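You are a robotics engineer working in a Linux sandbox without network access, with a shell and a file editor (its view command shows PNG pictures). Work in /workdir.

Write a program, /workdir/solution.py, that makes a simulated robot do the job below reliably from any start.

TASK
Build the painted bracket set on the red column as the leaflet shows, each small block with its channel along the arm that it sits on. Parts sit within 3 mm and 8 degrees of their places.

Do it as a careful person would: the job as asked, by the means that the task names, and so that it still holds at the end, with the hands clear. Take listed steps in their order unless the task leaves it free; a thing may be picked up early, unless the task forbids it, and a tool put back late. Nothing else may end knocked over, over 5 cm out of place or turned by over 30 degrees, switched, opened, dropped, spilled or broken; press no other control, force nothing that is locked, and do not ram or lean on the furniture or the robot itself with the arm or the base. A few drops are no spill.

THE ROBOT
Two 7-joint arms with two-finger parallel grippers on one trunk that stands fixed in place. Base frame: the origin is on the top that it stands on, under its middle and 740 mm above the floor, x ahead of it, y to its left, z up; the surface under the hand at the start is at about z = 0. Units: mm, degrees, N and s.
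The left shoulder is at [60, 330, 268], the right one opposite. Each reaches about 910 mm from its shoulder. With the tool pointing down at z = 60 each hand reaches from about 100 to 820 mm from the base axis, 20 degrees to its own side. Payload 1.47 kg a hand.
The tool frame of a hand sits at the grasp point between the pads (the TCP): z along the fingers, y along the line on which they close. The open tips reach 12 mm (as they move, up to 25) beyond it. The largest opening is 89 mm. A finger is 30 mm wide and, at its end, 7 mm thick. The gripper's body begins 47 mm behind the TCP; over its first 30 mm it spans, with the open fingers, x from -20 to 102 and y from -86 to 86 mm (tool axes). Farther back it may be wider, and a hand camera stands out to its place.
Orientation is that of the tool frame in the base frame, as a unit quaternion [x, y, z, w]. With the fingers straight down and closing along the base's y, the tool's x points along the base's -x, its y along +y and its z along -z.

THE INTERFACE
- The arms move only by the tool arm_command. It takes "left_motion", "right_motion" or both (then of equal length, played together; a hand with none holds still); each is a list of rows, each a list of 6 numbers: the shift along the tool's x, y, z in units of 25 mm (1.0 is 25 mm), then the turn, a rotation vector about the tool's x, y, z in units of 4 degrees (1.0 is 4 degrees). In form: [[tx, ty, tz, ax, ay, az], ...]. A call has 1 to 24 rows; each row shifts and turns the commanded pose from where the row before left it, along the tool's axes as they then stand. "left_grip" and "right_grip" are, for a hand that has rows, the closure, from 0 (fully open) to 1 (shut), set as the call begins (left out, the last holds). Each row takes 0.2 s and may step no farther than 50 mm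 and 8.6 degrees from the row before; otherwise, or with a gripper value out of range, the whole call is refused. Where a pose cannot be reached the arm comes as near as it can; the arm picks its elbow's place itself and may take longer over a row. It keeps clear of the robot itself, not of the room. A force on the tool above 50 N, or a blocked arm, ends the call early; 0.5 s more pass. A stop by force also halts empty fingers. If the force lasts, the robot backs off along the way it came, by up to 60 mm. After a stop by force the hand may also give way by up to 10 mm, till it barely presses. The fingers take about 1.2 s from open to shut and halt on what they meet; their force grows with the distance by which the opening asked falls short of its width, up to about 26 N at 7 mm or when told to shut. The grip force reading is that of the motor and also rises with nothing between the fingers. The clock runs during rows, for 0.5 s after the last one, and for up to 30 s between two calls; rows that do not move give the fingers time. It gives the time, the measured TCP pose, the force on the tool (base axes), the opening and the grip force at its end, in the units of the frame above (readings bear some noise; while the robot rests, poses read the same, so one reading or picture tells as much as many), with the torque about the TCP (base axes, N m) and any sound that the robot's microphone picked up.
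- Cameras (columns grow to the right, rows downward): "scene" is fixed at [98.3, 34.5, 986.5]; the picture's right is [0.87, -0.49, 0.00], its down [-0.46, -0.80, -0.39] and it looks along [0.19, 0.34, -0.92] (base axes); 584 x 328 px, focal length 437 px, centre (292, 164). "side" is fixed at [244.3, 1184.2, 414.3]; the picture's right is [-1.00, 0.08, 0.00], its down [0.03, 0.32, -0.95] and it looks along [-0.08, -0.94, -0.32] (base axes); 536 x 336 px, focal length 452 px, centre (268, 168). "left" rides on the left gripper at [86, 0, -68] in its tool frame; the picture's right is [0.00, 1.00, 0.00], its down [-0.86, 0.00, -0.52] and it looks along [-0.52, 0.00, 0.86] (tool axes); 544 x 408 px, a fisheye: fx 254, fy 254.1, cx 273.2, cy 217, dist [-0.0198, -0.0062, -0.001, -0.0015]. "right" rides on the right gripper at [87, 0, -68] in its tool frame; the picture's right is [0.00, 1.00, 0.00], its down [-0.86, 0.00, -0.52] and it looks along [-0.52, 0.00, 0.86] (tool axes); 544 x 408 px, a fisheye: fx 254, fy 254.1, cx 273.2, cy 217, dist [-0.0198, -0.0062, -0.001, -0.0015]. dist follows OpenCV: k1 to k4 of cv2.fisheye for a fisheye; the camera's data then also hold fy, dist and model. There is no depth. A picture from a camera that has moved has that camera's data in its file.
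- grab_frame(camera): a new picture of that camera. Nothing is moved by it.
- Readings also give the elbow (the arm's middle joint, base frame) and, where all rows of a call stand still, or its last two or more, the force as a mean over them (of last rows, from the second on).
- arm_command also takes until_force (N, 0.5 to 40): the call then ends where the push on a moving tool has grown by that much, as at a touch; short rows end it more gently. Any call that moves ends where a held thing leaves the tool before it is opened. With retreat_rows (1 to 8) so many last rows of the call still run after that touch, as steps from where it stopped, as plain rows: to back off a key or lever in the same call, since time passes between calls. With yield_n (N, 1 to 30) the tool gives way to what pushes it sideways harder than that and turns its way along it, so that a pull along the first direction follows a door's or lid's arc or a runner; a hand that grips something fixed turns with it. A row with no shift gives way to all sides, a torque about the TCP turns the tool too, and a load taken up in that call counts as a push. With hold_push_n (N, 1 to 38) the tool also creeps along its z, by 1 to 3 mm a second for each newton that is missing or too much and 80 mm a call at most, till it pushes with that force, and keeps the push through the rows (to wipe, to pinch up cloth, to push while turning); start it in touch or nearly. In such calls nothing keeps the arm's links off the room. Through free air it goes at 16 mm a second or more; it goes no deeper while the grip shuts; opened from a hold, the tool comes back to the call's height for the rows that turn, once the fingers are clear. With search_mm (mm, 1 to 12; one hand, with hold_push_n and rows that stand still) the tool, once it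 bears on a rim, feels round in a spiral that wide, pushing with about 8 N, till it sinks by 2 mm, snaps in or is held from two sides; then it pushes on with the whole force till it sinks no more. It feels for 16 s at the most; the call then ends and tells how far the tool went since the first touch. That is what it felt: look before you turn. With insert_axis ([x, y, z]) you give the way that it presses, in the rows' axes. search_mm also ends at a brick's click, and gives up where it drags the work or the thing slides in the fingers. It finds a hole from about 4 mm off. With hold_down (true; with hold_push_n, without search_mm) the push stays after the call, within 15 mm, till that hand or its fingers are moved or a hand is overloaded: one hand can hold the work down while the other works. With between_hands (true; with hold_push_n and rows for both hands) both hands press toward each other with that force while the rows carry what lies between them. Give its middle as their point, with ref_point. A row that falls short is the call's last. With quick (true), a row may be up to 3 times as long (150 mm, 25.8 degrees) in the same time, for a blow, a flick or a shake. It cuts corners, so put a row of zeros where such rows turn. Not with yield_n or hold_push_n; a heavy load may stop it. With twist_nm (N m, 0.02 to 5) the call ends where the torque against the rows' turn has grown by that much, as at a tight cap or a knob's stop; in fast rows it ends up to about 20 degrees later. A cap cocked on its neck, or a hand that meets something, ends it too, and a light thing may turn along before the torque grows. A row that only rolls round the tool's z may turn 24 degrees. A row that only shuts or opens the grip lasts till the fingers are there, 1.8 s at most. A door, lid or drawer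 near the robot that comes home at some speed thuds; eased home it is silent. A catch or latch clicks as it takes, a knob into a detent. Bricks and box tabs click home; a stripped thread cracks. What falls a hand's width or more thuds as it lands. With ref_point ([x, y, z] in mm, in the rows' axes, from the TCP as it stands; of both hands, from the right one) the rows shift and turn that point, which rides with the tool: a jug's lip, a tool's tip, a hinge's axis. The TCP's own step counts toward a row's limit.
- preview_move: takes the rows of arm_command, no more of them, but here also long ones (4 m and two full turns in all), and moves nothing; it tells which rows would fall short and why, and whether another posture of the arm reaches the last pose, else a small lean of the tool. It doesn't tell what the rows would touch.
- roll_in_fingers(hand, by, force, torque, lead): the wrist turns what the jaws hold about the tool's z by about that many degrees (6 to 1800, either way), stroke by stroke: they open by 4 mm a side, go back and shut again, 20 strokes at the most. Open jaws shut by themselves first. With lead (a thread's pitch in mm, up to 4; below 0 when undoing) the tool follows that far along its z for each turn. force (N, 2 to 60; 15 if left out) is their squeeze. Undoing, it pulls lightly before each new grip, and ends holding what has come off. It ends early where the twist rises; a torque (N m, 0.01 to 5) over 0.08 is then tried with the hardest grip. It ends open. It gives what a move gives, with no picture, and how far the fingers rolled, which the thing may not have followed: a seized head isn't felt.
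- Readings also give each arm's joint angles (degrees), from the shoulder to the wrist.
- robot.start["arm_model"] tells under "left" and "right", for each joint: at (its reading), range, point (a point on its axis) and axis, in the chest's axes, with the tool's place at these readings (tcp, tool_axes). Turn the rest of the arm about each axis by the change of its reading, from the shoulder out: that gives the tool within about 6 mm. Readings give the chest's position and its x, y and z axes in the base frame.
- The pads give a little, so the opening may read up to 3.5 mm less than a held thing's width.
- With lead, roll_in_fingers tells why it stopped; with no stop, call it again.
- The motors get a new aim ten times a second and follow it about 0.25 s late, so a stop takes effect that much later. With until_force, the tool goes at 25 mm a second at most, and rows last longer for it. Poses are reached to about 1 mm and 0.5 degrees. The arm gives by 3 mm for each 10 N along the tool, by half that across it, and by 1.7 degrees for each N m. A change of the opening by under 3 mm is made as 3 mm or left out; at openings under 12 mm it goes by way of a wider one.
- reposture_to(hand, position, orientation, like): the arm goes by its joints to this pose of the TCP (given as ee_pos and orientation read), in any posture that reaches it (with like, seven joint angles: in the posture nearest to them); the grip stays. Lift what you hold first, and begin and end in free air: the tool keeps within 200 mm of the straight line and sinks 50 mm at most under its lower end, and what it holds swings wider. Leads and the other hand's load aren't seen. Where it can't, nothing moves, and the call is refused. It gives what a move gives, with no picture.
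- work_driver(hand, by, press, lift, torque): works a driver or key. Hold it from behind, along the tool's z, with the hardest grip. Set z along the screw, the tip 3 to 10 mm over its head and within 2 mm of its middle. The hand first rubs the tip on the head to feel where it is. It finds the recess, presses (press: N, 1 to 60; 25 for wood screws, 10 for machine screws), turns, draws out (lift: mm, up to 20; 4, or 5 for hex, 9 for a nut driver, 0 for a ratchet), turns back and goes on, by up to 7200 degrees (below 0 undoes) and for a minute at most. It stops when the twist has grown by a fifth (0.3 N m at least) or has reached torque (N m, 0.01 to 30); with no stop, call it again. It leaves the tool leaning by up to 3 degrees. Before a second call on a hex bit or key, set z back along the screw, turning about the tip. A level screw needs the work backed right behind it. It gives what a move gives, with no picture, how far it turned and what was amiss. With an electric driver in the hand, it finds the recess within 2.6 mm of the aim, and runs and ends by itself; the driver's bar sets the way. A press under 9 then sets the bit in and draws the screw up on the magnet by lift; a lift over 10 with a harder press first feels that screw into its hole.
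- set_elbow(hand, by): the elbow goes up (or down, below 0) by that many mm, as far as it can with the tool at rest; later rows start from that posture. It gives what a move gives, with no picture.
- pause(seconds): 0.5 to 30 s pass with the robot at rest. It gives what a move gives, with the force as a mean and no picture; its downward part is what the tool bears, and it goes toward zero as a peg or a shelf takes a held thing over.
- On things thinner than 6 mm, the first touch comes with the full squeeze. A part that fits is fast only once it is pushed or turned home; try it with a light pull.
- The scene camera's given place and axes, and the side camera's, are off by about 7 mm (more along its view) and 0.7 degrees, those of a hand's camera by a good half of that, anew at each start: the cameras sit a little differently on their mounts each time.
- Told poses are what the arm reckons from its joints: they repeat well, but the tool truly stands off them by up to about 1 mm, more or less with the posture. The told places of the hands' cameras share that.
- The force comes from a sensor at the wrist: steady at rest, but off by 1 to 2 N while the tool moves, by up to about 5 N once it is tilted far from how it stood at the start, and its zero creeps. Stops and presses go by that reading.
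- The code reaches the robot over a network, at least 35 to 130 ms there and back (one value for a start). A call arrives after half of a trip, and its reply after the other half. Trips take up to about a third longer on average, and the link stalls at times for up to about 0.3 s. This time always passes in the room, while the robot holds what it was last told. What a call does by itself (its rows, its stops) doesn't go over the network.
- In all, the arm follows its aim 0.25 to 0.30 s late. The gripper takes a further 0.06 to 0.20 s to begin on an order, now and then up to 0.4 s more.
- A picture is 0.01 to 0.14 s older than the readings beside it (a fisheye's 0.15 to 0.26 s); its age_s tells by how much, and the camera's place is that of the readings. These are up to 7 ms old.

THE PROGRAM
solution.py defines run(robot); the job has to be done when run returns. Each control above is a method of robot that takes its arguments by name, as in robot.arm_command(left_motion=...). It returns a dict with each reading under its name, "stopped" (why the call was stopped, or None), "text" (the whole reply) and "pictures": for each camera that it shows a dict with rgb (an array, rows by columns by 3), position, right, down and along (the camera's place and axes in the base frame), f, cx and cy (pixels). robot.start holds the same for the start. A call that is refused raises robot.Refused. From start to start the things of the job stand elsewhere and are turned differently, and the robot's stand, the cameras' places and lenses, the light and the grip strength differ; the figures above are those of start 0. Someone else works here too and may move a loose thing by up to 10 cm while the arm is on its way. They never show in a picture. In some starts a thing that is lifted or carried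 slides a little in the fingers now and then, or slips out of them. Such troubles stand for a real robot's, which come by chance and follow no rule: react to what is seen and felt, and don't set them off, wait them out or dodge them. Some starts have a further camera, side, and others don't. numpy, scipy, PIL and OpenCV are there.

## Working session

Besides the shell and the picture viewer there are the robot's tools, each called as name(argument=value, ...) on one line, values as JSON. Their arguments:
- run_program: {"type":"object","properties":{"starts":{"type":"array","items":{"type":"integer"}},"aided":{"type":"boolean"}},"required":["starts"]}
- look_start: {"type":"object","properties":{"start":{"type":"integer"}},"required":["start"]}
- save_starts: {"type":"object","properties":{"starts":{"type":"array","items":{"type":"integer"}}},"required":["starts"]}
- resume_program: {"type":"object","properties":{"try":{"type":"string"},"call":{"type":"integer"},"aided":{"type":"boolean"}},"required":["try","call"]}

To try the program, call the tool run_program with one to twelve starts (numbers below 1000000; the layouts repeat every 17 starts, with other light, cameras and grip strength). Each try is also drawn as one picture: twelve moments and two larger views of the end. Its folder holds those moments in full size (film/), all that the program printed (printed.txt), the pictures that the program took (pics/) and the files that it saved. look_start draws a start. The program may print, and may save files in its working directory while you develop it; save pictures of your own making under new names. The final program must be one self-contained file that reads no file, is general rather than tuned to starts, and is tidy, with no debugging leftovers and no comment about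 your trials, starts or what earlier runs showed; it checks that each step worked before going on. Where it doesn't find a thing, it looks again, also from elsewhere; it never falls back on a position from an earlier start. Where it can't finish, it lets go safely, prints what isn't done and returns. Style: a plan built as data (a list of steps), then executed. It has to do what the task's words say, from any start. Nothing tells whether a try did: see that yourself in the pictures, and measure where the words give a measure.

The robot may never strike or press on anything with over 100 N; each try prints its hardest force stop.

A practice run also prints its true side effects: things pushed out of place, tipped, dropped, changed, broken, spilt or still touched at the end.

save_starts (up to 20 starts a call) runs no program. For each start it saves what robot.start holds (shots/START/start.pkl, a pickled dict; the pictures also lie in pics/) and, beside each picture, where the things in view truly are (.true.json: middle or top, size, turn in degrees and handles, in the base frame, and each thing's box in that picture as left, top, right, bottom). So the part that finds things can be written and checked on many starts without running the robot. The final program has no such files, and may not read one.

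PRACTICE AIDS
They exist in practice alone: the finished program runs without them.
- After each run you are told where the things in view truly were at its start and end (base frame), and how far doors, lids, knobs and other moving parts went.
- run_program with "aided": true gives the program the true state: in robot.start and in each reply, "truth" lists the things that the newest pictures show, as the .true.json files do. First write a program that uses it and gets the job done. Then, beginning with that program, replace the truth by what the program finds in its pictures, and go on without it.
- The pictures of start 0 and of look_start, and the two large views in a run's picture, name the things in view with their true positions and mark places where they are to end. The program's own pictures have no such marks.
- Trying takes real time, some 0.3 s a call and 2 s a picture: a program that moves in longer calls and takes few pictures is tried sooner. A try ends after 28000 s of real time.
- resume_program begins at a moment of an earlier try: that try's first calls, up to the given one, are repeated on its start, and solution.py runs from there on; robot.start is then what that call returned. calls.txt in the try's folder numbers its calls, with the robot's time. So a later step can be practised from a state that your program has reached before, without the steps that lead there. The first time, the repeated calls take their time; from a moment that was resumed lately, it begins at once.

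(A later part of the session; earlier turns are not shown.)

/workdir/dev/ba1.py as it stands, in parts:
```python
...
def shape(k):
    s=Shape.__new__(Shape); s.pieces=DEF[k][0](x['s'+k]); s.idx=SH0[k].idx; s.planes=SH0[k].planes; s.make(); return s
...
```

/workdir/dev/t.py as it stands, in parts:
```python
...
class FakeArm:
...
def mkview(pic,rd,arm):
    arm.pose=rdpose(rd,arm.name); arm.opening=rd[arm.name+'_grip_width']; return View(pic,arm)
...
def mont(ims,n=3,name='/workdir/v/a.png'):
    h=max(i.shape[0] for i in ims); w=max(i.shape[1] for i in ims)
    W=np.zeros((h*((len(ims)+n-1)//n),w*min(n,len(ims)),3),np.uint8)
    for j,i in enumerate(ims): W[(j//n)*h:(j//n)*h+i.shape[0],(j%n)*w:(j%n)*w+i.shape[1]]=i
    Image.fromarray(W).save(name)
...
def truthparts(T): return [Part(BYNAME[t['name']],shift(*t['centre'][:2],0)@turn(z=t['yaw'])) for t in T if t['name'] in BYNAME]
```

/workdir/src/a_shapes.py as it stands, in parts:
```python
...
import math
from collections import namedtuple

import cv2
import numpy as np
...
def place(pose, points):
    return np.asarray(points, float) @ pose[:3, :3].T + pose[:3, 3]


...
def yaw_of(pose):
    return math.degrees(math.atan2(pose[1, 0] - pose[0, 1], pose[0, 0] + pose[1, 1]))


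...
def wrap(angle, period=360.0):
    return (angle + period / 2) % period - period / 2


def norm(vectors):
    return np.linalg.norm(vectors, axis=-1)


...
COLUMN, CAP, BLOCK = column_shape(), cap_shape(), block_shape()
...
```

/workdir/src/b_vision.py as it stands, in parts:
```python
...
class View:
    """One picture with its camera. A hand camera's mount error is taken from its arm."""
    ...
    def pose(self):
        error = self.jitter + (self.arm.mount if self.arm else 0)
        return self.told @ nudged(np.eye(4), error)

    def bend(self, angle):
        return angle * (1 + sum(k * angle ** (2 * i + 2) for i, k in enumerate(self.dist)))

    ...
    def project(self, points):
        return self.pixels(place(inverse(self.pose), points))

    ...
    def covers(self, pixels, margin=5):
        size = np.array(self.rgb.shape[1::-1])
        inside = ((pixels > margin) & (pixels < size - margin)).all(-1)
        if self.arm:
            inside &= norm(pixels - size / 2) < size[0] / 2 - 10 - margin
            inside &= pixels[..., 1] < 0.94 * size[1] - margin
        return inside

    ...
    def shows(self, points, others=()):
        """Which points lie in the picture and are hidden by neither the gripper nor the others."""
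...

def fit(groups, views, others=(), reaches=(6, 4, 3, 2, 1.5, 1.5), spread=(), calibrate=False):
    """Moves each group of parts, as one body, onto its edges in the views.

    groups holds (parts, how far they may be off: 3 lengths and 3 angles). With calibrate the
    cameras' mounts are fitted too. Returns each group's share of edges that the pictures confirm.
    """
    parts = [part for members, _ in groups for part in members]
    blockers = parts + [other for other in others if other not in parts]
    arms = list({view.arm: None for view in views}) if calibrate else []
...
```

run_program(starts=[17,18,19,20,21,22,24,26,28,31,32,33], aided=true)

```text
start 17: the program ran to its end; ended at 77 s after 44 calls; force stops 0; side effects: none; picture: runs/013_start17/film.png
truly, at the start (base frame, mm): column plinth middle [328.0, 400.0, 69.0], turned -90.0 degrees; large cap block middle [395.0, 194.0, 18.0], turned -87.0 degrees; short green arm middle [453.0, 441.0, 17.0], turned -69.0 degrees; short blue arm middle [390.0, 550.0, 17.0], turned 95.0 degrees; small block middle [395.0, 257.0, 11.0], turned -81.0 degrees; small block middle [166.0, 129.0, 11.0], turned -93.0 degrees; small block middle [293.0, 259.0, 11.0], turned 43.0 degrees; small block middle [222.0, 112.0, 11.0], turned -45.0 degrees; long green arm middle [136.0, 506.0, 23.0], turned 61.0 degrees; long blue arm middle [168.0, 644.0, 23.0], turned 175.0 degrees; small block middle [192.0, 333.0, 11.0], turned 178.0 degrees; small block middle [320.0, 191.0, 11.0], turned 45.0 degrees; small block middle [288.0, 103.0, 11.0], turned 100.0 degrees; small block middle [469.0, 161.0, 11.0], turned 6.0 degrees; marble slab middle [338.0, -85.0, 89.0], turned -90.0 degrees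; carved bracket middle [244.0, -25.0, 46.0], turned -180.0 degrees
truly, at the end (base frame, mm): column plinth middle [328.0, 400.0, 69.0], turned -90.0 degrees; large cap block middle [395.0, 194.0, 18.0], turned -87.0 degrees; short green arm middle [453.0, 441.0, 17.0], turned -69.0 degrees; short blue arm middle [390.0, 550.0, 17.0], turned 95.0 degrees; small block middle [395.0, 257.0, 11.0], turned -81.0 degrees; small block middle [166.0, 129.0, 11.0], turned -93.0 degrees; small block middle [293.0, 259.0, 11.0], turned 43.0 degrees; small block middle [222.0, 112.0, 11.0], turned -45.0 degrees; long green arm middle [136.0, 506.0, 23.0], turned 61.0 degrees; long blue arm middle [168.0, 644.0, 23.0], turned 175.0 degrees; small block middle [192.0, 333.0, 11.0], turned 178.0 degrees; small block middle [320.0, 191.0, 11.0], turned 45.0 degrees; small block middle [288.0, 103.0, 11.0], turned 100.0 degrees; small block middle [469.0, 161.0, 11.0], turned 6.0 degrees; grooved post middle [225.0, -533.0, 9.0], turned 87.0 degrees

start 18: the program ran to its end; ended at 76 s after 44 calls; force stops 0; side effects: none; picture: runs/013_start18/film.png
truly, at the start (base frame, mm): column plinth middle [324.0, 486.0, 69.0], turned -93.0 degrees; large cap block middle [355.0, 337.0, 18.0], turned 56.0 degrees; short green arm middle [209.0, 447.0, 17.0], turned 76.0 degrees; short blue arm middle [442.0, 679.0, 17.0], turned 43.0 degrees; small block middle [432.0, 532.0, 11.0], turned -112.0 degrees; small block middle [378.0, 255.0, 11.0], turned 123.0 degrees; small block middle [124.0, 463.0, 11.0], turned 155.0 degrees; small block middle [119.0, 178.0, 11.0], turned 122.0 degrees; long green arm middle [135.0, 628.0, 23.0], turned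 138.0 degrees; long blue arm middle [331.0, 776.0, 23.0], turned -97.0 degrees; small block middle [430.0, 370.0, 11.0], turned 106.0 degrees; small block middle [143.0, 252.0, 11.0], turned 77.0 degrees; small block middle [376.0, 197.0, 11.0], turned -94.0 degrees; small block middle [474.0, 199.0, 11.0], turned 2.0 degrees; marble slab middle [338.0, 15.0, 89.0], turned -90.0 degrees; carved bracket middle [244.0, 75.0, 46.0], turned 180.0 degrees
truly, at the end (base frame, mm): column plinth middle [324.0, 486.0, 69.0], turned -93.0 degrees; large cap block middle [355.0, 337.0, 18.0], turned 56.0 degrees; short green arm middle [209.0, 447.0, 17.0], turned 76.0 degrees; short blue arm middle [442.0, 679.0, 17.0], turned 43.0 degrees; small block middle [432.0, 532.0, 11.0], turned -112.0 degrees; small block middle [378.0, 255.0, 11.0], turned 123.0 degrees; small block middle [124.0, 463.0, 11.0], turned 155.0 degrees; small block middle [119.0, 178.0, 11.0], turned 122.0 degrees; long green arm middle [135.0, 628.0, 23.0], turned 138.0 degrees; long blue arm middle [331.0, 776.0, 23.0], turned -97.0 degrees; small block middle [430.0, 370.0, 11.0], turned 106.0 degrees; small block middle [143.0, 252.0, 11.0], turned 77.0 degrees; small block middle [376.0, 197.0, 11.0], turned -94.0 degrees; small block middle [474.0, 199.0, 11.0], turned 2.0 degrees

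start 19: the program ran to its end; ended at 81 s after 44 calls; force stops 0; side effects: none; picture: runs/013_start19/film.png
truly, at the start (base frame, mm): column plinth middle [324.0, 66.0, 69.0], turned -15.0 degrees; large cap block middle [153.0, -139.0, 18.0], turned -4.0 degrees; short green arm middle [377.0, 291.0, 17.0], turned -90.0 degrees; short blue arm middle [203.0, 154.0, 17.0], turned -92.0 degrees; small block middle [210.0, 34.0, 11.0], turned -80.0 degrees; small block middle [473.0, 128.0, 11.0], turned 10.0 degrees; small block middle [440.0, 14.0, 11.0], turned -74.0 degrees; small block middle [114.0, 158.0, 11.0], turned -177.0 degrees; long green arm middle [235.0, 357.0, 23.0], turned 90.0 degrees; long blue arm middle [511.0, 418.0, 23.0], turned 26.0 degrees; small block middle [354.0, -218.0, 11.0], turned 144.0 degrees; small block middle [121.0, 32.0, 11.0], turned 160.0 degrees; small block middle [317.0, 231.0, 11.0], turned -177.0 degrees; small block middle [472.0, -108.0, 11.0], turned -173.0 degrees; leaflet middle [607.0, 104.0, 133.0], turned -91.0 degrees; marble slab middle [338.0, -385.0, 89.0], turned -90.0 degrees
truly, at the end (base frame, mm): column plinth middle [324.0, 66.0, 69.0], turned -15.0 degrees; large cap block middle [153.0, -139.0, 18.0], turned -4.0 degrees; short green arm middle [377.0, 291.0, 17.0], turned -90.0 degrees; short blue arm middle [203.0, 154.0, 17.0], turned -92.0 degrees; small block middle [210.0, 34.0, 11.0], turned -80.0 degrees; small block middle [473.0, 128.0, 11.0], turned 10.0 degrees; small block middle [440.0, 14.0, 11.0], turned -74.0 degrees; small block middle [114.0, 158.0, 11.0], turned -177.0 degrees; long green arm middle [235.0, 357.0, 23.0], turned 90.0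 degrees; long blue arm middle [511.0, 418.0, 23.0], turned 26.0 degrees; small block middle [354.0, -218.0, 11.0], turned 144.0 degrees; small block middle [121.0, 32.0, 11.0], turned 160.0 degrees; small block middle [317.0, 231.0, 11.0], turned -177.0 degrees; small block middle [472.0, -108.0, 11.0], turned -173.0 degrees; grooved post middle [225.0, -833.0, 9.0], turned 87.0 degrees; grooved post middle [286.0, -833.0, 9.0], turned 93.0 degrees

start 20: the program ran to its end; ended at 79 s after 44 calls; force stops 0; side effects: none; picture: runs/013_start20/film.png
truly, at the start (base frame, mm): column plinth middle [408.0, -78.0, 69.0], turned -168.0 degrees; large cap block middle [254.0, 19.0, 18.0], turned 57.0 degrees; short green arm middle [164.0, 179.0, 17.0], turned 106.0 degrees; short blue arm middle [418.0, 179.0, 17.0], turned 73.0 degrees; small block middle [155.0, 69.0, 11.0], turned -111.0 degrees; small block middle [304.0, -340.0, 11.0], turned -169.0 degrees; small block middle [262.0, -82.0, 11.0], turned 110.0 degrees; small block middle [245.0, -173.0, 11.0], turned -59.0 degrees; long green arm middle [271.0, 210.0, 23.0], turned 74.0 degrees; long blue arm middle [353.0, 203.0, 23.0], turned -89.0 degrees; small block middle [203.0, -73.0, 11.0], turned 39.0 degrees; small block middle [339.0, -247.0, 11.0], turned 64.0 degrees; small block middle [107.0, -11.0, 11.0], turned 145.0 degrees; small block middle [444.0, -235.0, 11.0], turned 19.0 degrees; leaflet middle [612.0, 1.0, 133.0], turned -90.0 degrees; carved bracket middle [244.0, -425.0, 46.0], turned -180.0 degrees
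truly, at the end (base frame, mm): column plinth middle [408.0, -78.0, 69.0], turned -168.0 degrees; large cap block middle [254.0, 19.0, 18.0], turned 57.0 degrees; short green arm middle [164.0, 179.0, 17.0], turned 106.0 degrees; short blue arm middle [418.0, 179.0, 17.0], turned 73.0 degrees; small block middle [155.0, 69.0, 11.0], turned -111.0 degrees; small block middle [304.0, -340.0, 11.0], turned -169.0 degrees; small block middle [262.0, -82.0, 11.0], turned 110.0 degrees; small block middle [245.0, -173.0, 11.0], turned -59.0 degrees; long green arm middle [271.0, 210.0, 23.0], turned 74.0 degrees; long blue arm middle [353.0, 203.0, 23.0], turned -89.0 degrees; small block middle [203.0, -73.0, 11.0], turned 39.0 degrees; small block middle [339.0, -247.0, 11.0], turned 64.0 degrees; small block middle [107.0, -11.0, 11.0], turned 145.0 degrees; small block middle [444.0, -235.0, 11.0], turned 19.0 degrees; screen stand middle [288.0, -720.0, 14.0], turned -90.0 degrees; grooved post middle [226.0, -933.0, 9.0], turned 87.0 degrees

start 21: the program ran to its end; ended at 77 s after 44 calls; force stops 0; side effects: none; picture: runs/013_start21/film.png
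truly, at the start (base frame, mm): column plinth middle [377.0, 55.0, 69.0], turned -177.0 degrees; large cap block middle [299.0, 189.0, 18.0], turned 17.0 degrees; short green arm middle [175.0, 125.0, 17.0], turned -145.0 degrees; short blue arm middle [382.0, 247.0, 17.0], turned 87.0 degrees; small block middle [460.0, -85.0, 11.0], turned 10.0 degrees; small block middle [456.0, -237.0, 11.0], turned 162.0 degrees; small block middle [267.0, -24.0, 11.0], turned -149.0 degrees; small block middle [86.0, -52.0, 11.0], turned 39.0 degrees; long green arm middle [235.0, 366.0, 23.0], turned -127.0 degrees; long blue arm middle [480.0, 213.0, 23.0], turned 93.0 degrees; small block middle [334.0, -68.0, 11.0], turned 124.0 degrees; small block middle [363.0, -126.0, 11.0], turned -67.0 degrees; small block middle [304.0, -197.0, 11.0], turned -48.0 degrees; small block middle [128.0, 43.0, 11.0], turned -101.0 degrees; leaflet middle [613.0, 27.0, 133.0], turned -91.0 degrees; marble slab middle [338.0, -385.0, 89.0], turned -90.0 degrees
truly, at the end (base frame, mm): column plinth middle [377.0, 55.0, 69.0], turned -177.0 degrees; large cap block middle [299.0, 189.0, 18.0], turned 17.0 degrees; short green arm middle [175.0, 125.0, 17.0], turned -145.0 degrees; short blue arm middle [382.0, 247.0, 17.0], turned 87.0 degrees; small block middle [460.0, -85.0, 11.0], turned 10.0 degrees; small block middle [456.0, -237.0, 11.0], turned 162.0 degrees; small block middle [267.0, -24.0, 11.0], turned -149.0 degrees; small block middle [86.0, -52.0, 11.0], turned 39.0 degrees; long green arm middle [235.0, 366.0, 23.0], turned -127.0 degrees; long blue arm middle [480.0, 213.0, 23.0], turned 93.0 degrees; small block middle [334.0, -68.0, 11.0], turned 124.0 degrees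; small block middle [363.0, -126.0, 11.0], turned -67.0 degrees; small block middle [304.0, -197.0, 11.0], turned -48.0 degrees; small block middle [128.0, 43.0, 11.0], turned -101.0 degrees; grooved post middle [226.0, -833.0, 9.0], turned 87.0 degrees; grooved post middle [286.0, -833.0, 9.0], turned 93.0 degrees

start 22: the program ran to its end; ended at 77 s after 44 calls; force stops 0; side effects: none; picture: runs/013_start22/film.png
truly, at the start (base frame, mm): column plinth middle [364.0, 198.0, 69.0], turned 7.0 degrees; large cap block middle [285.0, 3.0, 18.0], turned 0.0 degrees; short green arm middle [311.0, 468.0, 17.0], turned -82.0 degrees; short blue arm middle [427.0, 374.0, 17.0], turned -90.0 degrees; small block middle [297.0, -122.0, 11.0], turned 148.0 degrees; small block middle [122.0, 175.0, 11.0], turned -104.0 degrees; small block middle [504.0, -148.0, 11.0], turned -42.0 degrees; small block middle [147.0, -126.0, 11.0], turned -144.0 degrees; long green arm middle [178.0, 455.0, 23.0], turned -36.0 degrees; long blue arm middle [376.0, 440.0, 23.0], turned -92.0 degrees; small block middle [202.0, 133.0, 11.0], turned 145.0 degrees; small block middle [134.0, 20.0, 11.0], turned 67.0 degrees; small block middle [277.0, 67.0, 11.0], turned -115.0 degrees; small block middle [416.0, -23.0, 11.0], turned -119.0 degrees; leaflet middle [576.0, 171.0, 133.0], turned -95.0 degrees; marble slab middle [338.0, -285.0, 89.0], turned -90.0 degrees
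truly, at the end (base frame, mm): column plinth middle [364.0, 198.0, 69.0], turned 7.0 degrees; large cap block middle [285.0, 3.0, 18.0], turned 0.0 degrees; short green arm middle [311.0, 468.0, 17.0], turned -82.0 degrees; short blue arm middle [427.0, 374.0, 17.0], turned -90.0 degrees; small block middle [297.0, -122.0, 11.0], turned 148.0 degrees; small block middle [122.0, 175.0, 11.0], turned -104.0 degrees; small block middle [504.0, -148.0, 11.0], turned -42.0 degrees; small block middle [147.0, -126.0, 11.0], turned -144.0 degrees; long green arm middle [178.0, 455.0, 23.0], turned -36.0 degrees; long blue arm middle [376.0, 440.0, 23.0], turned -92.0 degrees; small block middle [202.0, 133.0, 11.0], turned 145.0 degrees; small block middle [134.0, 20.0, 11.0], turned 67.0 degrees; small block middle [277.0, 67.0, 11.0], turned -115.0 degrees; small block middle [416.0, -23.0, 11.0], turned -119.0 degrees; grooved post middle [225.0, -733.0, 9.0], turned 87.0 degrees; grooved post middle [286.0, -733.0, 9.0], turned 93.0 degrees

start 24: the program ran to its end; ended at 78 s after 44 calls; force stops 0; side effects: none; picture: runs/013_start24/film.png
truly, at the start (base frame, mm): column plinth middle [322.0, 501.0, 69.0], turned -107.0 degrees; large cap block middle [505.0, 279.0, 18.0], turned 147.0 degrees; short green arm middle [250.0, 679.0, 17.0], turned 104.0 degrees; short blue arm middle [464.0, 626.0, 17.0], turned -92.0 degrees; small block middle [101.0, 483.0, 11.0], turned 71.0 degrees; small block middle [325.0, 293.0, 11.0], turned 27.0 degrees; small block middle [155.0, 279.0, 11.0], turned 148.0 degrees; small block middle [159.0, 375.0, 11.0], turned 145.0 degrees; long green arm middle [84.0, 645.0, 23.0], turned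 -123.0 degrees; long blue arm middle [385.0, 703.0, 23.0], turned -106.0 degrees; small block middle [263.0, 371.0, 11.0], turned 2.0 degrees; small block middle [194.0, 556.0, 11.0], turned 9.0 degrees; small block middle [406.0, 221.0, 11.0], turned 159.0 degrees; small block middle [287.0, 157.0, 11.0], turned -40.0 degrees; marble slab middle [338.0, 15.0, 89.0], turned -90.0 degrees; carved bracket middle [244.0, 75.0, 46.0], turned -180.0 degrees
truly, at the end (base frame, mm): column plinth middle [322.0, 501.0, 69.0], turned -107.0 degrees; large cap block middle [505.0, 279.0, 18.0], turned 147.0 degrees; short green arm middle [250.0, 679.0, 17.0], turned 104.0 degrees; short blue arm middle [464.0, 626.0, 17.0], turned -92.0 degrees; small block middle [101.0, 483.0, 11.0], turned 71.0 degrees; small block middle [325.0, 293.0, 11.0], turned 27.0 degrees; small block middle [155.0, 279.0, 11.0], turned 148.0 degrees; small block middle [159.0, 375.0, 11.0], turned 145.0 degrees; long green arm middle [84.0, 645.0, 23.0], turned -123.0 degrees; long blue arm middle [385.0, 703.0, 23.0], turned -106.0 degrees; small block middle [263.0, 371.0, 11.0], turned 2.0 degrees; small block middle [194.0, 556.0, 11.0], turned 9.0 degrees; small block middle [406.0, 221.0, 11.0], turned 159.0 degrees; small block middle [287.0, 157.0, 11.0], turned -40.0 degrees

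start 26: the program ran to its end; ended at 78 s after 44 calls; force stops 0; side effects: none; picture: runs/013_start26/film.png
truly, at the start (base frame, mm): column plinth middle [317.0, -26.0, 69.0], turned -90.0 degrees; large cap block middle [452.0, -105.0, 18.0], turned -4.0 degrees; short green arm middle [212.0, 180.0, 17.0], turned -82.0 degrees; short blue arm middle [451.0, 81.0, 17.0], turned 69.0 degrees; small block middle [421.0, -25.0, 11.0], turned 149.0 degrees; small block middle [571.0, -242.0, 11.0], turned -132.0 degrees; small block middle [198.0, -181.0, 11.0], turned 53.0 degrees; small block middle [159.0, -62.0, 11.0], turned 120.0 degrees; long green arm middle [301.0, 197.0, 23.0], turned -87.0 degrees; long blue arm middle [361.0, 176.0, 23.0], turned -98.0 degrees; small block middle [500.0, -250.0, 11.0], turned 66.0 degrees; small block middle [422.0, -234.0, 11.0], turned -135.0 degrees; small block middle [343.0, -194.0, 11.0], turned 45.0 degrees; small block middle [266.0, -329.0, 11.0], turned 145.0 degrees; leaflet middle [606.0, 32.0, 133.0], turned -90.0 degrees; marble slab middle [338.0, -485.0, 89.0], turned -90.0 degrees
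truly, at the end (base frame, mm): column plinth middle [317.0, -26.0, 69.0], turned -90.0 degrees; large cap block middle [452.0, -105.0, 18.0], turned -4.0 degrees; short green arm middle [212.0, 180.0, 17.0], turned -82.0 degrees; short blue arm middle [451.0, 81.0, 17.0], turned 69.0 degrees; small block middle [421.0, -25.0, 11.0], turned 149.0 degrees; small block middle [571.0, -242.0, 11.0], turned -132.0 degrees; small block middle [198.0, -181.0, 11.0], turned 53.0 degrees; small block middle [159.0, -62.0, 11.0], turned 120.0 degrees; long green arm middle [301.0, 197.0, 23.0], turned -87.0 degrees; long blue arm middle [361.0, 176.0, 23.0], turned -98.0 degrees; small block middle [500.0, -250.0, 11.0], turned 66.0 degrees; small block middle [422.0, -234.0, 11.0], turned -135.0 degrees; small block middle [343.0, -194.0, 11.0], turned 45.0 degrees; small block middle [266.0, -329.0, 11.0], turned 145.0 degrees; screen stand middle [288.0, -720.0, 14.0], turned -90.0 degrees; grooved post middle [226.0, -933.0, 9.0], turned 87.0 degrees

start 28: the program ran to its end; ended at 76 s after 44 calls; force stops 0; side effects: none; picture: runs/013_start28/film.png
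truly, at the start (base frame, mm): column plinth middle [282.0, 394.0, 69.0], turned -94.0 degrees; large cap block middle [383.0, 256.0, 18.0], turned -102.0 degrees; short green arm middle [153.0, 632.0, 17.0], turned 145.0 degrees; short blue arm middle [418.0, 647.0, 17.0], turned -81.0 degrees; small block middle [432.0, 397.0, 11.0], turned -99.0 degrees; small block middle [109.0, 428.0, 11.0], turned -83.0 degrees; small block middle [410.0, 71.0, 11.0], turned 97.0 degrees; small block middle [410.0, 160.0, 11.0], turned -38.0 degrees; long green arm middle [174.0, 529.0, 23.0], turned 15.0 degrees; long blue arm middle [331.0, 634.0, 23.0], turned -100.0 degrees; small block middle [107.0, 196.0, 11.0], turned -92.0 degrees; small block middle [232.0, 198.0, 11.0], turned -67.0 degrees; small block middle [466.0, 273.0, 11.0], turned 43.0 degrees; small block middle [166.0, 216.0, 11.0], turned -111.0 degrees; marble slab middle [338.0, -85.0, 89.0], turned -90.0 degrees; carved bracket middle [244.0, -25.0, 46.0], turned 180.0 degrees
truly, at the end (base frame, mm): column plinth middle [282.0, 394.0, 69.0], turned -94.0 degrees; large cap block middle [383.0, 256.0, 18.0], turned -102.0 degrees; short green arm middle [153.0, 632.0, 17.0], turned 145.0 degrees; short blue arm middle [418.0, 647.0, 17.0], turned -81.0 degrees; small block middle [432.0, 397.0, 11.0], turned -99.0 degrees; small block middle [109.0, 428.0, 11.0], turned -83.0 degrees; small block middle [410.0, 71.0, 11.0], turned 97.0 degrees; small block middle [410.0, 160.0, 11.0], turned -38.0 degrees; long green arm middle [174.0, 529.0, 23.0], turned 15.0 degrees; long blue arm middle [331.0, 634.0, 23.0], turned -100.0 degrees; small block middle [107.0, 196.0, 11.0], turned -92.0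 degrees; small block middle [232.0, 198.0, 11.0], turned -67.0 degrees; small block middle [466.0, 273.0, 11.0], turned 43.0 degrees; small block middle [166.0, 216.0, 11.0], turned -111.0 degrees; grooved post middle [225.0, -533.0, 9.0], turned 87.0 degrees

start 31: the program ran to its end; ended at 78 s after 44 calls; force stops 0; side effects: none; picture: runs/013_start31/film.png
truly, at the start (base frame, mm): column plinth middle [375.0, 150.0, 69.0], turned -133.0 degrees; large cap block middle [154.0, -1.0, 18.0], turned -126.0 degrees; short green arm middle [314.0, 405.0, 17.0], turned -87.0 degrees; short blue arm middle [344.0, 298.0, 17.0], turned -169.0 degrees; small block middle [255.0, -23.0, 11.0], turned 92.0 degrees; small block middle [118.0, -161.0, 11.0], turned -66.0 degrees; small block middle [324.0, -146.0, 11.0], turned 169.0 degrees; small block middle [445.0, 355.0, 11.0], turned 176.0 degrees; long green arm middle [188.0, 261.0, 23.0], turned 60.0 degrees; long blue arm middle [367.0, 509.0, 23.0], turned -7.0 degrees; small block middle [153.0, 126.0, 11.0], turned -90.0 degrees; small block middle [421.0, -46.0, 11.0], turned 146.0 degrees; small block middle [492.0, -140.0, 11.0], turned -98.0 degrees; small block middle [151.0, -80.0, 11.0], turned 71.0 degrees; leaflet middle [609.0, 206.0, 133.0], turned -88.0 degrees; marble slab middle [338.0, -285.0, 89.0], turned -90.0 degrees
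truly, at the end (base frame, mm): column plinth middle [375.0, 150.0, 69.0], turned -133.0 degrees; large cap block middle [154.0, -1.0, 18.0], turned -126.0 degrees; short green arm middle [314.0, 405.0, 17.0], turned -87.0 degrees; short blue arm middle [344.0, 298.0, 17.0], turned -169.0 degrees; small block middle [255.0, -23.0, 11.0], turned 92.0 degrees; small block middle [118.0, -161.0, 11.0], turned -66.0 degrees; small block middle [324.0, -146.0, 11.0], turned 169.0 degrees; small block middle [445.0, 355.0, 11.0], turned 176.0 degrees; long green arm middle [188.0, 261.0, 23.0], turned 60.0 degrees; long blue arm middle [367.0, 509.0, 23.0], turned -7.0 degrees; small block middle [153.0, 126.0, 11.0], turned -90.0 degrees; small block middle [421.0, -46.0, 11.0], turned 146.0 degrees; small block middle [492.0, -140.0, 11.0], turned -98.0 degrees; small block middle [151.0, -80.0, 11.0], turned 71.0 degrees; grooved post middle [225.0, -733.0, 9.0], turned 87.0 degrees; grooved post middle [286.0, -733.0, 9.0], turned 93.0 degrees

start 32: the program ran to its end; ended at 76 s after 44 calls; force stops 0; side effects: none; picture: runs/013_start32/film.png
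truly, at the start (base frame, mm): column plinth middle [328.0, 400.0, 69.0], turned -90.0 degrees; large cap block middle [376.0, 236.0, 18.0], turned -153.0 degrees; short green arm middle [465.0, 704.0, 17.0], turned -100.0 degrees; short blue arm middle [24.0, 519.0, 17.0], turned 97.0 degrees; small block middle [431.0, 442.0, 11.0], turned -72.0 degrees; small block middle [474.0, 43.0, 11.0], turned -54.0 degrees; small block middle [289.0, 297.0, 11.0], turned 80.0 degrees; small block middle [207.0, 364.0, 11.0], turned 114.0 degrees; long green arm middle [223.0, 512.0, 23.0], turned -95.0 degrees; long blue arm middle [345.0, 584.0, 23.0], turned -122.0 degrees; small block middle [236.0, 235.0, 11.0], turned 174.0 degrees; small block middle [146.0, 165.0, 11.0], turned 15.0 degrees; small block middle [295.0, 87.0, 11.0], turned 142.0 degrees; small block middle [301.0, 172.0, 11.0], turned -32.0 degrees; marble slab middle [338.0, -85.0, 89.0], turned -90.0 degrees; carved bracket middle [244.0, -25.0, 46.0], turned 180.0 degrees
truly, at the end (base frame, mm): column plinth middle [328.0, 400.0, 69.0], turned -90.0 degrees; large cap block middle [376.0, 236.0, 18.0], turned -153.0 degrees; short green arm middle [465.0, 704.0, 17.0], turned -100.0 degrees; short blue arm middle [24.0, 519.0, 17.0], turned 97.0 degrees; small block middle [431.0, 442.0, 11.0], turned -72.0 degrees; small block middle [474.0, 43.0, 11.0], turned -54.0 degrees; small block middle [289.0, 297.0, 11.0], turned 80.0 degrees; small block middle [207.0, 364.0, 11.0], turned 114.0 degrees; long green arm middle [223.0, 512.0, 23.0], turned -95.0 degrees; long blue arm middle [345.0, 584.0, 23.0], turned -122.0 degrees; small block middle [236.0, 235.0, 11.0], turned 174.0 degrees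; small block middle [146.0, 165.0, 11.0], turned 15.0 degrees; small block middle [295.0, 87.0, 11.0], turned 142.0 degrees; small block middle [301.0, 172.0, 11.0], turned -32.0 degrees; grooved post middle [225.0, -533.0, 9.0], turned 87.0 degrees

start 33: the program ran to its end; ended at 78 s after 44 calls; force stops 0; side effects: none; picture: runs/013_start33/film.png
truly, at the start (base frame, mm): column plinth middle [328.0, 350.0, 69.0], turned -90.0 degrees; large cap block middle [399.0, 45.0, 18.0], turned 2.0 degrees; short green arm middle [289.0, 588.0, 17.0], turned -92.0 degrees; short blue arm middle [442.0, 466.0, 17.0], turned 90.0 degrees; small block middle [321.0, 467.0, 11.0], turned -105.0 degrees; small block middle [183.0, 265.0, 11.0], turned 90.0 degrees; small block middle [190.0, 392.0, 11.0], turned -101.0 degrees; small block middle [451.0, -41.0, 11.0], turned -75.0 degrees; long green arm middle [161.0, 524.0, 23.0], turned -32.0 degrees; long blue arm middle [383.0, 536.0, 23.0], turned -86.0 degrees; small block middle [316.0, 184.0, 11.0], turned -19.0 degrees; small block middle [435.0, 297.0, 11.0], turned -81.0 degrees; small block middle [349.0, 247.0, 11.0], turned 171.0 degrees; small block middle [232.0, 48.0, 11.0], turned -6.0 degrees; marble slab middle [338.0, -135.0, 89.0], turned -90.0 degrees; carved bracket middle [244.0, -75.0, 46.0], turned -180.0 degrees
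truly, at the end (base frame, mm): column plinth middle [328.0, 350.0, 69.0], turned -90.0 degrees; large cap block middle [399.0, 45.0, 18.0], turned 2.0 degrees; short green arm middle [289.0, 588.0, 17.0], turned -92.0 degrees; short blue arm middle [442.0, 466.0, 17.0], turned 90.0 degrees; small block middle [321.0, 467.0, 11.0], turned -105.0 degrees; small block middle [183.0, 265.0, 11.0], turned 90.0 degrees; small block middle [190.0, 392.0, 11.0], turned -101.0 degrees; small block middle [451.0, -41.0, 11.0], turned -75.0 degrees; long green arm middle [161.0, 524.0, 23.0], turned -32.0 degrees; long blue arm middle [383.0, 536.0, 23.0], turned -86.0 degrees; small block middle [316.0, 184.0, 11.0], turned -19.0 degrees; small block middle [435.0, 297.0, 11.0], turned -81.0 degrees; small block middle [349.0, 247.0, 11.0], turned 171.0 degrees; small block middle [232.0, 48.0, 11.0], turned -6.0 degrees; grooved post middle [225.0, -583.0, 9.0], turned 87.0 degrees; grooved post middle [286.0, -583.0, 9.0], turned 93.0 degrees
```

```bash
cd /workdir; grep -l refused runs/013*/printed.txt
cat >> dev/t.py <<'E'
def loadviews(run):
    C,N=pickle.load(open(f'/workdir/runs/{run}/log.pkl','rb')); rd={}; AR={n:FakeArm(n) for n in ('left','right')}; V=[]; T={}
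    for i,(n,k,r) in enumerate(C):
        rd.update(r)
        for t in r.get('truth',[]) or []: T[(t['name'],tuple(np.round(np.array(t['centre'])/8)))]=t
        if n=='grab_frame':
            c=k['camera']; v=mkview(r['pictures'][c],rd,AR[c]) if c in AR else View(r['pictures'][c]); v.call=i; v.rd=dict(rd); V.append(v)
    return V,C,N,list(T.values())
SURV=[f'013_start{s}' for s in (17,18,19,20,21,22,24,26,28,31,32,33)]
E
python3 - <<'E'
exec(open('/workdir/dev/t.py').read())
V,C,N,T=loadviews('013_start26')
mont([cv2.resize(np.clip(v.rgb*1.3,0,255).astype(np.uint8),None,fx=.85,fy=.85,interpolation=cv2.INTER_AREA) for v in V[:12]],4)
E
```

```text
(no output)
```

View /workdir/v/a.png

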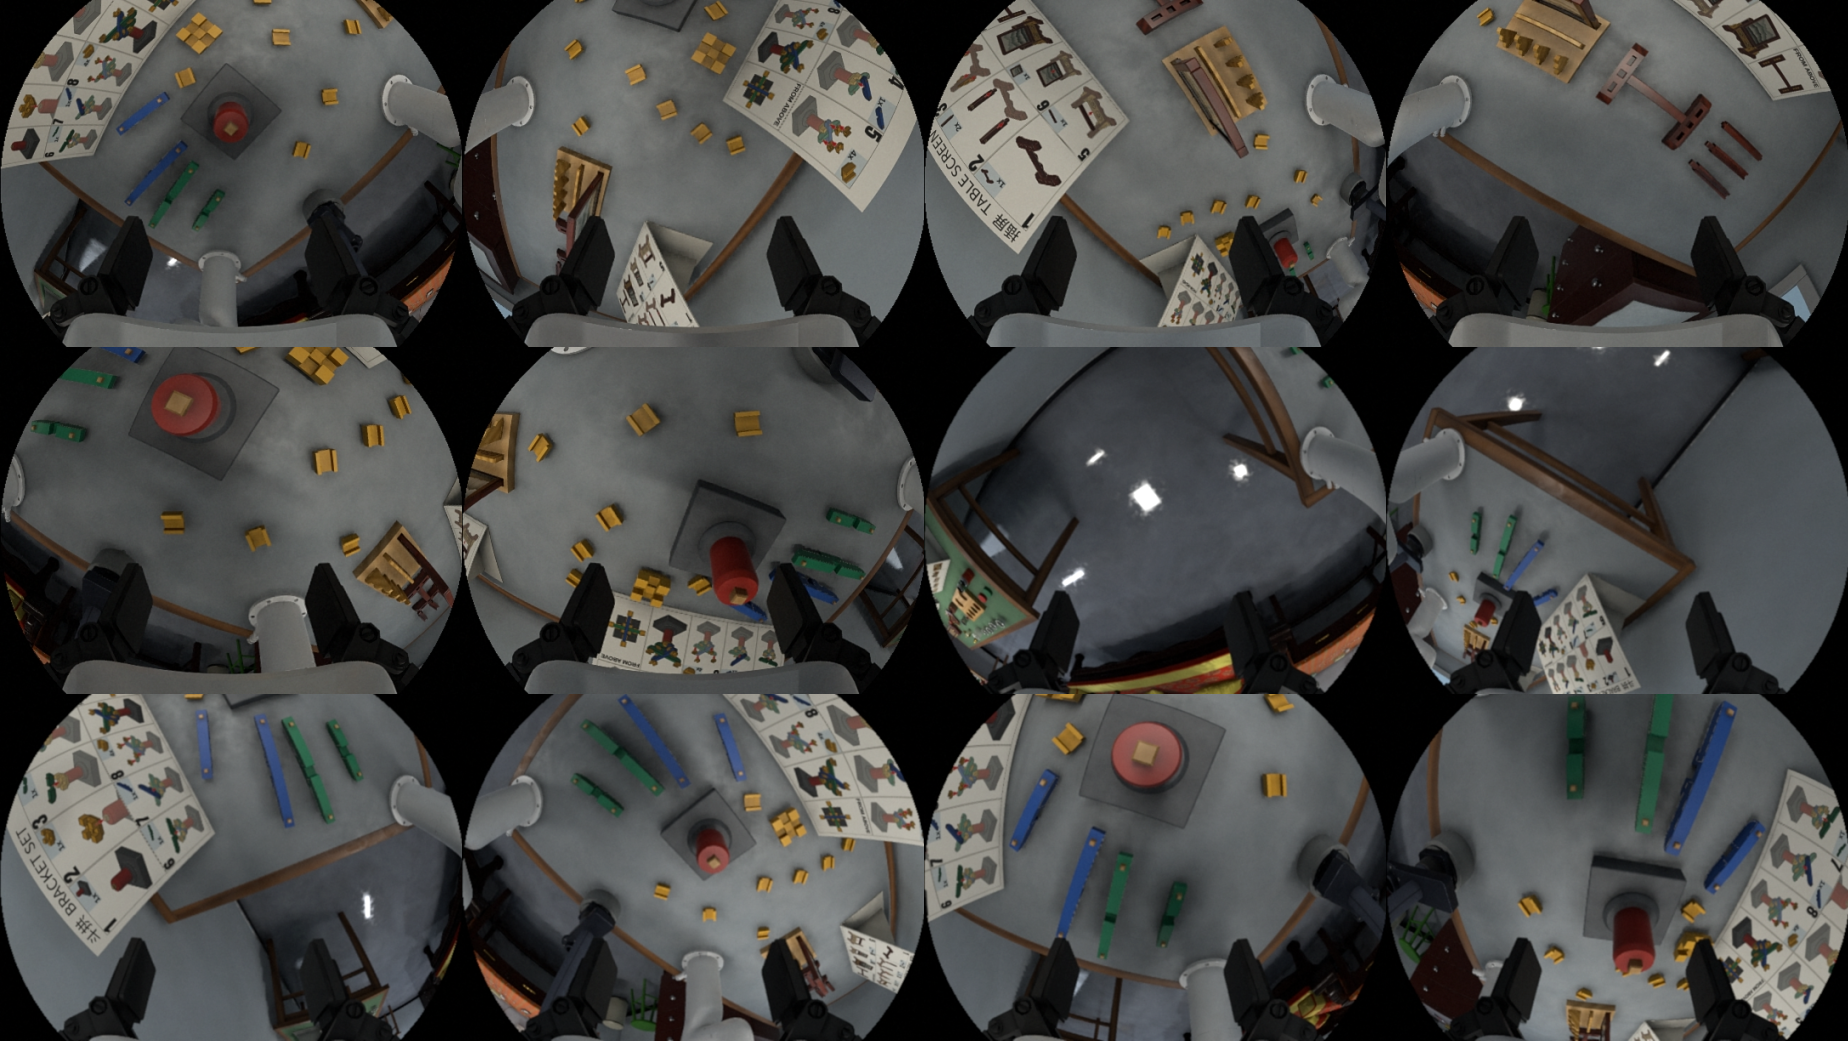

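```bash
cd /workdir; cat > /tmp/col.py <<'E'
exec(open('/workdir/dev/t.py').read())
def sil(v,p):
    m=np.zeros(v.rgb.shape[:2],np.uint8)
    for c in p.shape.pieces:
        u=v.project(place(p.pose,c)); 
        if not v.covers(u).all(): return m*0
        cv2.fillConvexPoly(m,cv2.convexHull(np.round(u*16).astype(np.int32)),1,shift=4)
    return m
out={}
for run in SURV:
    V,C,N,T=loadviews(run); P=truthparts(T); D={}
    for v in V:
        rgb=cv2.GaussianBlur(v.rgb,(0,0),.7); hsv=cv2.cvtColor(rgb/255,cv2.COLOR_RGB2HSV)
        grey=np.median(rgb[(hsv[...,1]<.3)&(hsv[...,2]>.15)],axis=0)
        hsv=cv2.cvtColor((rgb/grey).astype(np.float32),cv2.COLOR_RGB2HSV)
        D.setdefault('grey',[]).append(grey[None])
        for p in P:
            if not v.shows(place(p.pose,p.shape.corners),[o for o in P if o is not p]).all(): continue
            m=sil(v,p)
            if p.shape is COLUMN: m=m*(hsv[...,1]>.3)
            m=cv2.erode(m,np.ones((5,5),np.uint8))>0
            if m.sum()>3: D.setdefault(p.shape.colour,[]).append(hsv[m]-(360,0,0)*(hsv[m][:,:1]>300))
    print(run[4:],'grey',np.percentile(np.vstack(D['grey']),[0,100],axis=0).astype(int).tolist(),*[f"{c} h{np.percentile(a[:,0],[5,50,95]).astype(int)} s{np.percentile(a[:,1],[5,50])} v{np.percentile(a[:,2],[5,50])}" for c in ('gold','green','blue','red') for a in [np.vstack(D[c])]])
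E
python3 /tmp/col.py | sed 's/  */ /g'
```

```text
start17 grey [[67, 69, 65], [108, 108, 101]] gold h[34 37 39] s[0.32 0.69] v[0.71 1.39] green h[ 88 146 151] s[0.24 0.48] v[0.39 0.92] blue h[217 221 227] s[0.25 0.56] v[0.45 0.98] red h[ 2 5 31] s[0.5 0.7] v[0.54 0.73]
start18 grey [[68, 73, 72], [124, 128, 131]] gold h[34 36 38] s[0.47 0.68] v[0.74 1.43] green h[ 80 146 150] s[0.05 0.39] v[0.48 0.94] blue h[219 220 226] s[0.21 0.57] v[0.59 1.05] red h[ 2 4 31] s[0.46 0.66] v[0.58 0.74]
start19 grey [[60, 62, 64], [96, 102, 104]] gold h[34 36 39] s[0.52 0.72] v[0.69 1.34] green h[101 147 152] s[0.24 0.44] v[0.42 0.81] blue h[217 221 226] s[0.21 0.6 ] v[0.43 0.81] red h[ 2 4 30] s[0.49 0.63] v[0.61 1.01]
start20 grey [[66, 68, 71], [118, 119, 118]] gold h[33 36 38] s[0.39 0.69] v[0.7 1.28] green h[104 149 157] s[0.19 0.48] v[0.3 0.67] blue h[ 30 221 230] s[0.11 0.53] v[0.64 1.01] red h[ 3 4 30] s[0.46 0.62] v[0.54 1.21]
start21 grey [[62, 64, 71], [89, 95, 100]] gold h[33 36 38] s[0.45 0.69] v[0.77 1.31] green h[ 90 149 154] s[0.25 0.5 ] v[0.38 0.79] blue h[218 220 226] s[0.23 0.6 ] v[0.62 1.12] red h[ 2 4 28] s[0.43 0.7 ] v[0.52 0.91]
start22 grey [[58, 62, 66], [113, 116, 117]] gold h[33 36 38] s[0.31 0.69] v[0.63 1.22] green h[ 25 147 185] s[0.02 0.41] v[0.44 0.83] blue h[169 221 241] s[0.02 0.46] v[0.52 0.94] red h[ 2 4 30] s[0.51 0.64] v[0.6 1.01]
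start24 grey [[59, 64, 65], [88, 96, 102]] gold h[34 36 39] s[0.54 0.71] v[0.69 1.35] green h[102 149 154] s[0.29 0.5 ] v[0.37 0.76] blue h[218 220 227] s[0.17 0.59] v[0.54 0.99] red h[ 1 4 32] s[0.48 0.71] v[0.53 0.68]
start26 grey [[54, 57, 61], [86, 87, 87]] gold h[32 36 38] s[0.05 0.66] v[0.7 1.33] green h[ 93 149 187] s[0.03 0.48] v[0.34 0.75] blue h[151 221 229] s[0.05 0.51] v[0.48 1.07] red h[ 2 4 26] s[0.5 0.75] v[0.45 0.81]
start28 grey [[68, 71, 73], [110, 111, 109]] gold h[34 36 38] s[0.33 0.68] v[0.82 1.46] green h[ 96 148 153] s[0.17 0.46] v[0.44 0.87] blue h[218 222 230] s[0.12 0.53] v[0.47 0.94] red h[ 2 4 30] s[0.42 0.6 ] v[0.56 0.99]
start31 grey [[75, 75, 76], [106, 104, 104]] gold h[33 36 38] s[0.27 0.71] v[0.77 1.35] green h[105 148 153] s[0.09 0.48] v[0.4 0.79] blue h[194 222 228] s[0.1 0.53] v[0.52 0.92] red h[ 3 4 31] s[0.47 0.6 ] v[0.63 1.17]
start32 grey [[63, 66, 65], [104, 98, 92]] gold h[34 36 38] s[0.46 0.69] v[0.77 1.45] green h[ 96 149 154] s[0.11 0.46] v[0.37 0.79] blue h[218 221 227] s[0.14 0.53] v[0.43 0.92] red h[ 2 4 32] s[0.5 0.7] v[0.54 0.72]
start33 grey [[52, 54, 56], [88, 93, 98]] gold h[32 36 38] s[0.49 0.67] v[0.67 1.45] green h[103 147 152] s[0.26 0.45] v[0.33 0.81] blue h[219 221 226] s[0.29 0.62] v[0.41 0.89] red h[ 1 4 31] s[0.48 0.72] v[0.52 0.72]
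```

```bash
cd /workdir; cat > src/b_vision2.py <<'E'


# ---------------------------------------------------------------- finding things

HUES = {'gold': (36, 9, 0.4), 'green': (147, 25, 0.22), 'blue': (221, 16, 0.3), 'red': (4, 11, 0.35)}
Spot = namedtuple('Spot', 'middle length width yaw')


def paint_masks(rgb):
    """Where a picture shows each paint, where anything grey, and where a wide, bare, grey surface."""
    smooth = cv2.GaussianBlur(rgb, (0, 0), 0.7)
    _, saturation, value = cv2.split(cv2.cvtColor(smooth, cv2.COLOR_RGB2HSV))
    grey = np.median(smooth[(saturation < 0.3) & (value > 40)], axis=0)
    hue, saturation, value = cv2.split(cv2.cvtColor(smooth / grey, cv2.COLOR_RGB2HSV))
    masks = {colour: (np.abs(wrap(hue - middle)) < width) & (saturation > least) & (value > 0.22)
             for colour, (middle, width, least) in HUES.items()}
    masks['grey'] = (saturation < 0.2) & (value > 0.4)
    level = np.log(cv2.GaussianBlur(value, (0, 0), 1.0) + 0.1)
    plain = masks['grey'] & (np.hypot(*np.gradient(level)) < 0.025)
    wide = ndimage.distance_transform_edt(plain) > 3
    labels = ndimage.label(wide)[0]
    masks['bare'] = wide & (np.bincount(labels.ravel())[labels] > 9000)
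    return {name: mask.astype(np.float32) for name, mask in masks.items()}


def sample(view, points, *names):
    """The named masks of a view at these points; 0 where the picture does not cover them."""
    pixels = view.project(points).astype(np.float32)
    pixels[~view.covers(pixels, 0)] = -10
    return [cv2.remap(view.masks[name], pixels[..., 0], pixels[..., 1], cv2.INTER_LINEAR) for name in names]


def spots(views, colour, height, middle, radius, cell=2.0):
    """The patches of one paint on which the views agree at that height."""
    axis = np.arange(-radius, radius, cell)
    points = np.dstack([*np.meshgrid(axis + middle[0], axis + middle[1]), np.full((len(axis),) * 2, height)])
    votes, against, count = np.zeros((3, len(axis), len(axis)))
    for view in views:
        painted, grey = sample(view, points, colour, 'grey')
        rays = view.pose[:3, 3] - points
        weight = (100 * rays[..., 2] / norm(rays) ** 2) ** 2
        votes, against, count = votes + weight * painted, against + weight * grey, count + painted
    agreed = ((votes > 1.5 * against) & (count > min(1.5, len(views) / 2 - 0.4))).astype(np.uint8)
    agreed = cv2.morphologyEx(agreed, cv2.MORPH_CLOSE, np.ones((3, 3)))
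    agreed = cv2.morphologyEx(agreed, cv2.MORPH_OPEN, np.ones((3, 3)))
    found = []
    for outline in cv2.findContours(agreed, cv2.RETR_EXTERNAL, cv2.CHAIN_APPROX_NONE)[0]:
        centre, (first, second), yaw = cv2.minAreaRect(outline)
        found.append(Spot(np.array(centre) * cell - radius + middle[:2], (max(first, second) + 1) * cell,
                          (min(first, second) + 1) * cell, yaw if first > second else yaw + 90))
    return found
E
python3 - <<'E'
s=open('/workdir/src/b_vision.py').read()
s=s.replace("    def bend(self, angle):","    @cached_property\n    def masks(self):\n        return paint_masks(self.rgb)\n\n    def bend(self, angle):").replace(" spread=(),","")
open('/workdir/src/b_vision.py','w').write(s)
s=open('/workdir/src/a_shapes.py').read()
s=s.replace("from collections import namedtuple\n","from collections import namedtuple\nfrom functools import cached_property\n")
open('/workdir/src/a_shapes.py','w').write(s)
E
cat > /tmp/sp.py <<'E'
exec(open('/workdir/dev/t.py').read())
import time
for run in SURV:
    V,C,N,T=loadviews(run); P=truthparts(T); t0=time.time(); V=[V[i] for i in (0,1,2,3,6,7,8,9,4,5,10,11)]
    S=[s for s in spots(V[:8],'red',100,(300,150),750,4) if s.width>15]; col=[p for p in P if p.shape is COLUMN][0]
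    print(run,'red',[(int(norm(s.middle-col.pose[:2,3])),int(s.length),int(s.width)) for s in S])
    for c in ('gold','green','blue'):
        S=spots(V,c,16,col.pose[:2,3],520); Q=[p for p in P if p.shape.colour==c]; o=[]
        for s in S:
            p=min(Q,key=lambda p:norm(s.middle-p.pose[:2,3])); d=norm(s.middle-p.pose[:2,3])
            if d<25: o.append(f'{d:.0f}:{s.length:.0f}x{s.width:.0f}/{wrap(s.yaw-yaw_of(p.pose),90):.0f}')
            elif s.width>12: o.append(f'X{s.length:.0f}x{s.width:.0f}')
        print('  ',c,*o,'MISS' if any(min(norm(s.middle-p.pose[:2,3]) for s in S)>12 for p in Q) else '')
print(time.time()-t0)
mont([cv2.resize(np.clip(v.rgb*1.3*(1-.6*v.masks['bare'][...,None]*(1,0,1)),0,255).astype(np.uint8),None,fx=.7,fy=.7,interpolation=cv2.INTER_AREA) for v in V[:12]],4)
E
python3 /tmp/sp.py
```

```text
013_start17 red [(3, 79, 52), (487, 76, 22), (546, 16, 16), (618, 72, 24), (787, 32, 24), (820, 20, 16), (774, 48, 40), (719, 74, 45), (925, 28, 24)]
   gold 3:38x32/2 3:37x36/2 4:36x35/0 20:118x60/-3 3:38x32/-6 4:38x34/3 3:36x35/0 3:34x34/-10 X136x124 MISS
   green 7:208x38/-5 3:135x24/-0 
   blue 7:209x25/1 3:130x24/-0 
013_start18 red [(4, 64, 48), (624, 56, 24), (771, 20, 16), (730, 84, 60), (864, 165, 75), (832, 53, 22), (1005, 170, 100), (851, 28, 20)]
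   gold 3:35x34/-1 1:39x38/3 2:37x36/2 3:69x67/0 0:39x37/-2 2:40x39/0 0:36x34/-2 2:36x30/4 1:39x37/-1 X36x16 X140x138 
   green 11:215x31/4 4:136x22/0 
   blue 13:214x27/1 6:134x28/-0 MISS
013_start19 red [(0, 56, 56), (412, 24, 16), (632, 40, 20)]
   gold 0:36x32/-3 1:36x36/-3 1:38x36/-10 2:36x34/-3 3:38x37/0 0:36x34/-2 2:36x34/-7 4:73x66/1 2:36x36/2 X170x138 
   green 2:202x32/0 3:132x24/0 
   blue 6:208x41/-1 0:126x28/2 
013_start20 red [(2, 56, 52)]
   gold 2:41x37/0 3:65x65/-1 4:41x41/0 1:36x34/-1 1:35x34/-2 2:35x34/-0 2:37x32/-1 2:35x33/-1 2:41x35/3 X188x136 
   green 2:129x30/1 4:207x34/0 
   blue 1:130x23/-0 1:206x23/1 
013_start21 red [(1, 56, 48)]
   gold 2:67x63/1 0:39x35/-0 1:35x34/1 3:43x36/-1 1:35x34/2 2:36x33/1 2:34x33/4 3:35x33/3 6:37x34/-0 X178x136 
   green 2:204x43/-5 4:135x28/-1 
   blue 2:133x23/-1 4:215x34/1 
013_start22 red [(4, 56, 52)]
   gold 1:43x36/-4 1:39x36/-2 1:35x33/-2 2:42x36/5 4:62x62/0 2:34x32/2 2:37x34/1 1:40x34/3 3:40x34/1 X138x132 
   green 1:123x22/-0 6:206x39/-0 
   blue 4:204x30/3 4:128x28/0 
013_start24 red [(1, 64, 52), (493, 68, 16), (553, 20, 16), (639, 40, 16), (721, 28, 28), (767, 24, 16), (903, 64, 44), (1018, 148, 80)]
   gold X14x14 X24x20 1:34x34/-9 0:43x38/-3 1:40x34/1 0:38x32/-2 0:41x34/-0 1:42x36/1 2:65x64/1 1:40x35/1 1:36x36/-1 X140x128 
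   green 3:131x25/1 5:217x46/1 
   blue 7:218x26/-1 4:134x26/2 
013_start26 red [(6, 68, 44), (416, 24, 16), (500, 96, 48)]
   gold 3:30x28/31 4:32x31/4 2:67x62/1 5:35x32/-8 3:36x29/0 5:37x33/-11 7:36x33/-3 6:40x33/-3 4:37x36/-2 X158x138 
   green 2:124x27/0 4:201x26/0 
   blue 6:202x27/-1 1:112x26/-3 
013_start28 red [(6, 92, 52), (450, 32, 16), (515, 92, 28), (616, 24, 20), (763, 116, 60), (718, 57, 40)]
   gold 3:39x34/0 5:32x32/9 4:37x33/2 3:76x60/2 2:38x36/21 3:42x38/16 3:42x35/14 4:39x33/2 4:34x33/-1 X134x128 
   green 4:141x24/1 5:208x34/-1 
   blue 7:132x24/1 4:213x27/3 
013_start31 red [(3, 52, 48), (706, 24, 16)]
   gold 6:36x30/4 X16x14 3:36x32/0 3:32x30/-2 4:70x67/-1 3:35x33/0 6:39x38/-3 6:36x34/2 6:37x32/1 5:42x34/3 X186x138 
   green 1:130x19/-2 4:212x35/-0 
   blue 1:205x27/-1 2:128x26/-1 
013_start32 red [(6, 64, 48), (452, 36, 20), (554, 24, 20), (622, 56, 32), (793, 32, 20), (728, 52, 52)]
   gold 4:35x34/-3 0:36x32/3 2:36x34/10 3:38x32/6 1:69x64/1 2:36x35/-0 4:38x38/-15 2:35x34/1 1:35x34/-2 X140x122 
   green 6:137x26/0 4:212x29/-0 
   blue 9:215x26/-1 7:129x38/0 
013_start33 red [(4, 84, 48), (470, 44, 20), (534, 28, 16), (606, 20, 20), (608, 56, 16), (712, 62, 45)]
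   gold 3:36x36/4 3:39x36/-3 2:36x35/-1 2:36x36/0 1:38x34/-0 2:41x35/-3 1:36x34/6 4:64x63/1 3:36x35/-1 X138x126 
   green 3:131x23/-1 8:211x34/1 
   blue 7:209x26/0 5:136x22/0 
2.00112247467041
```

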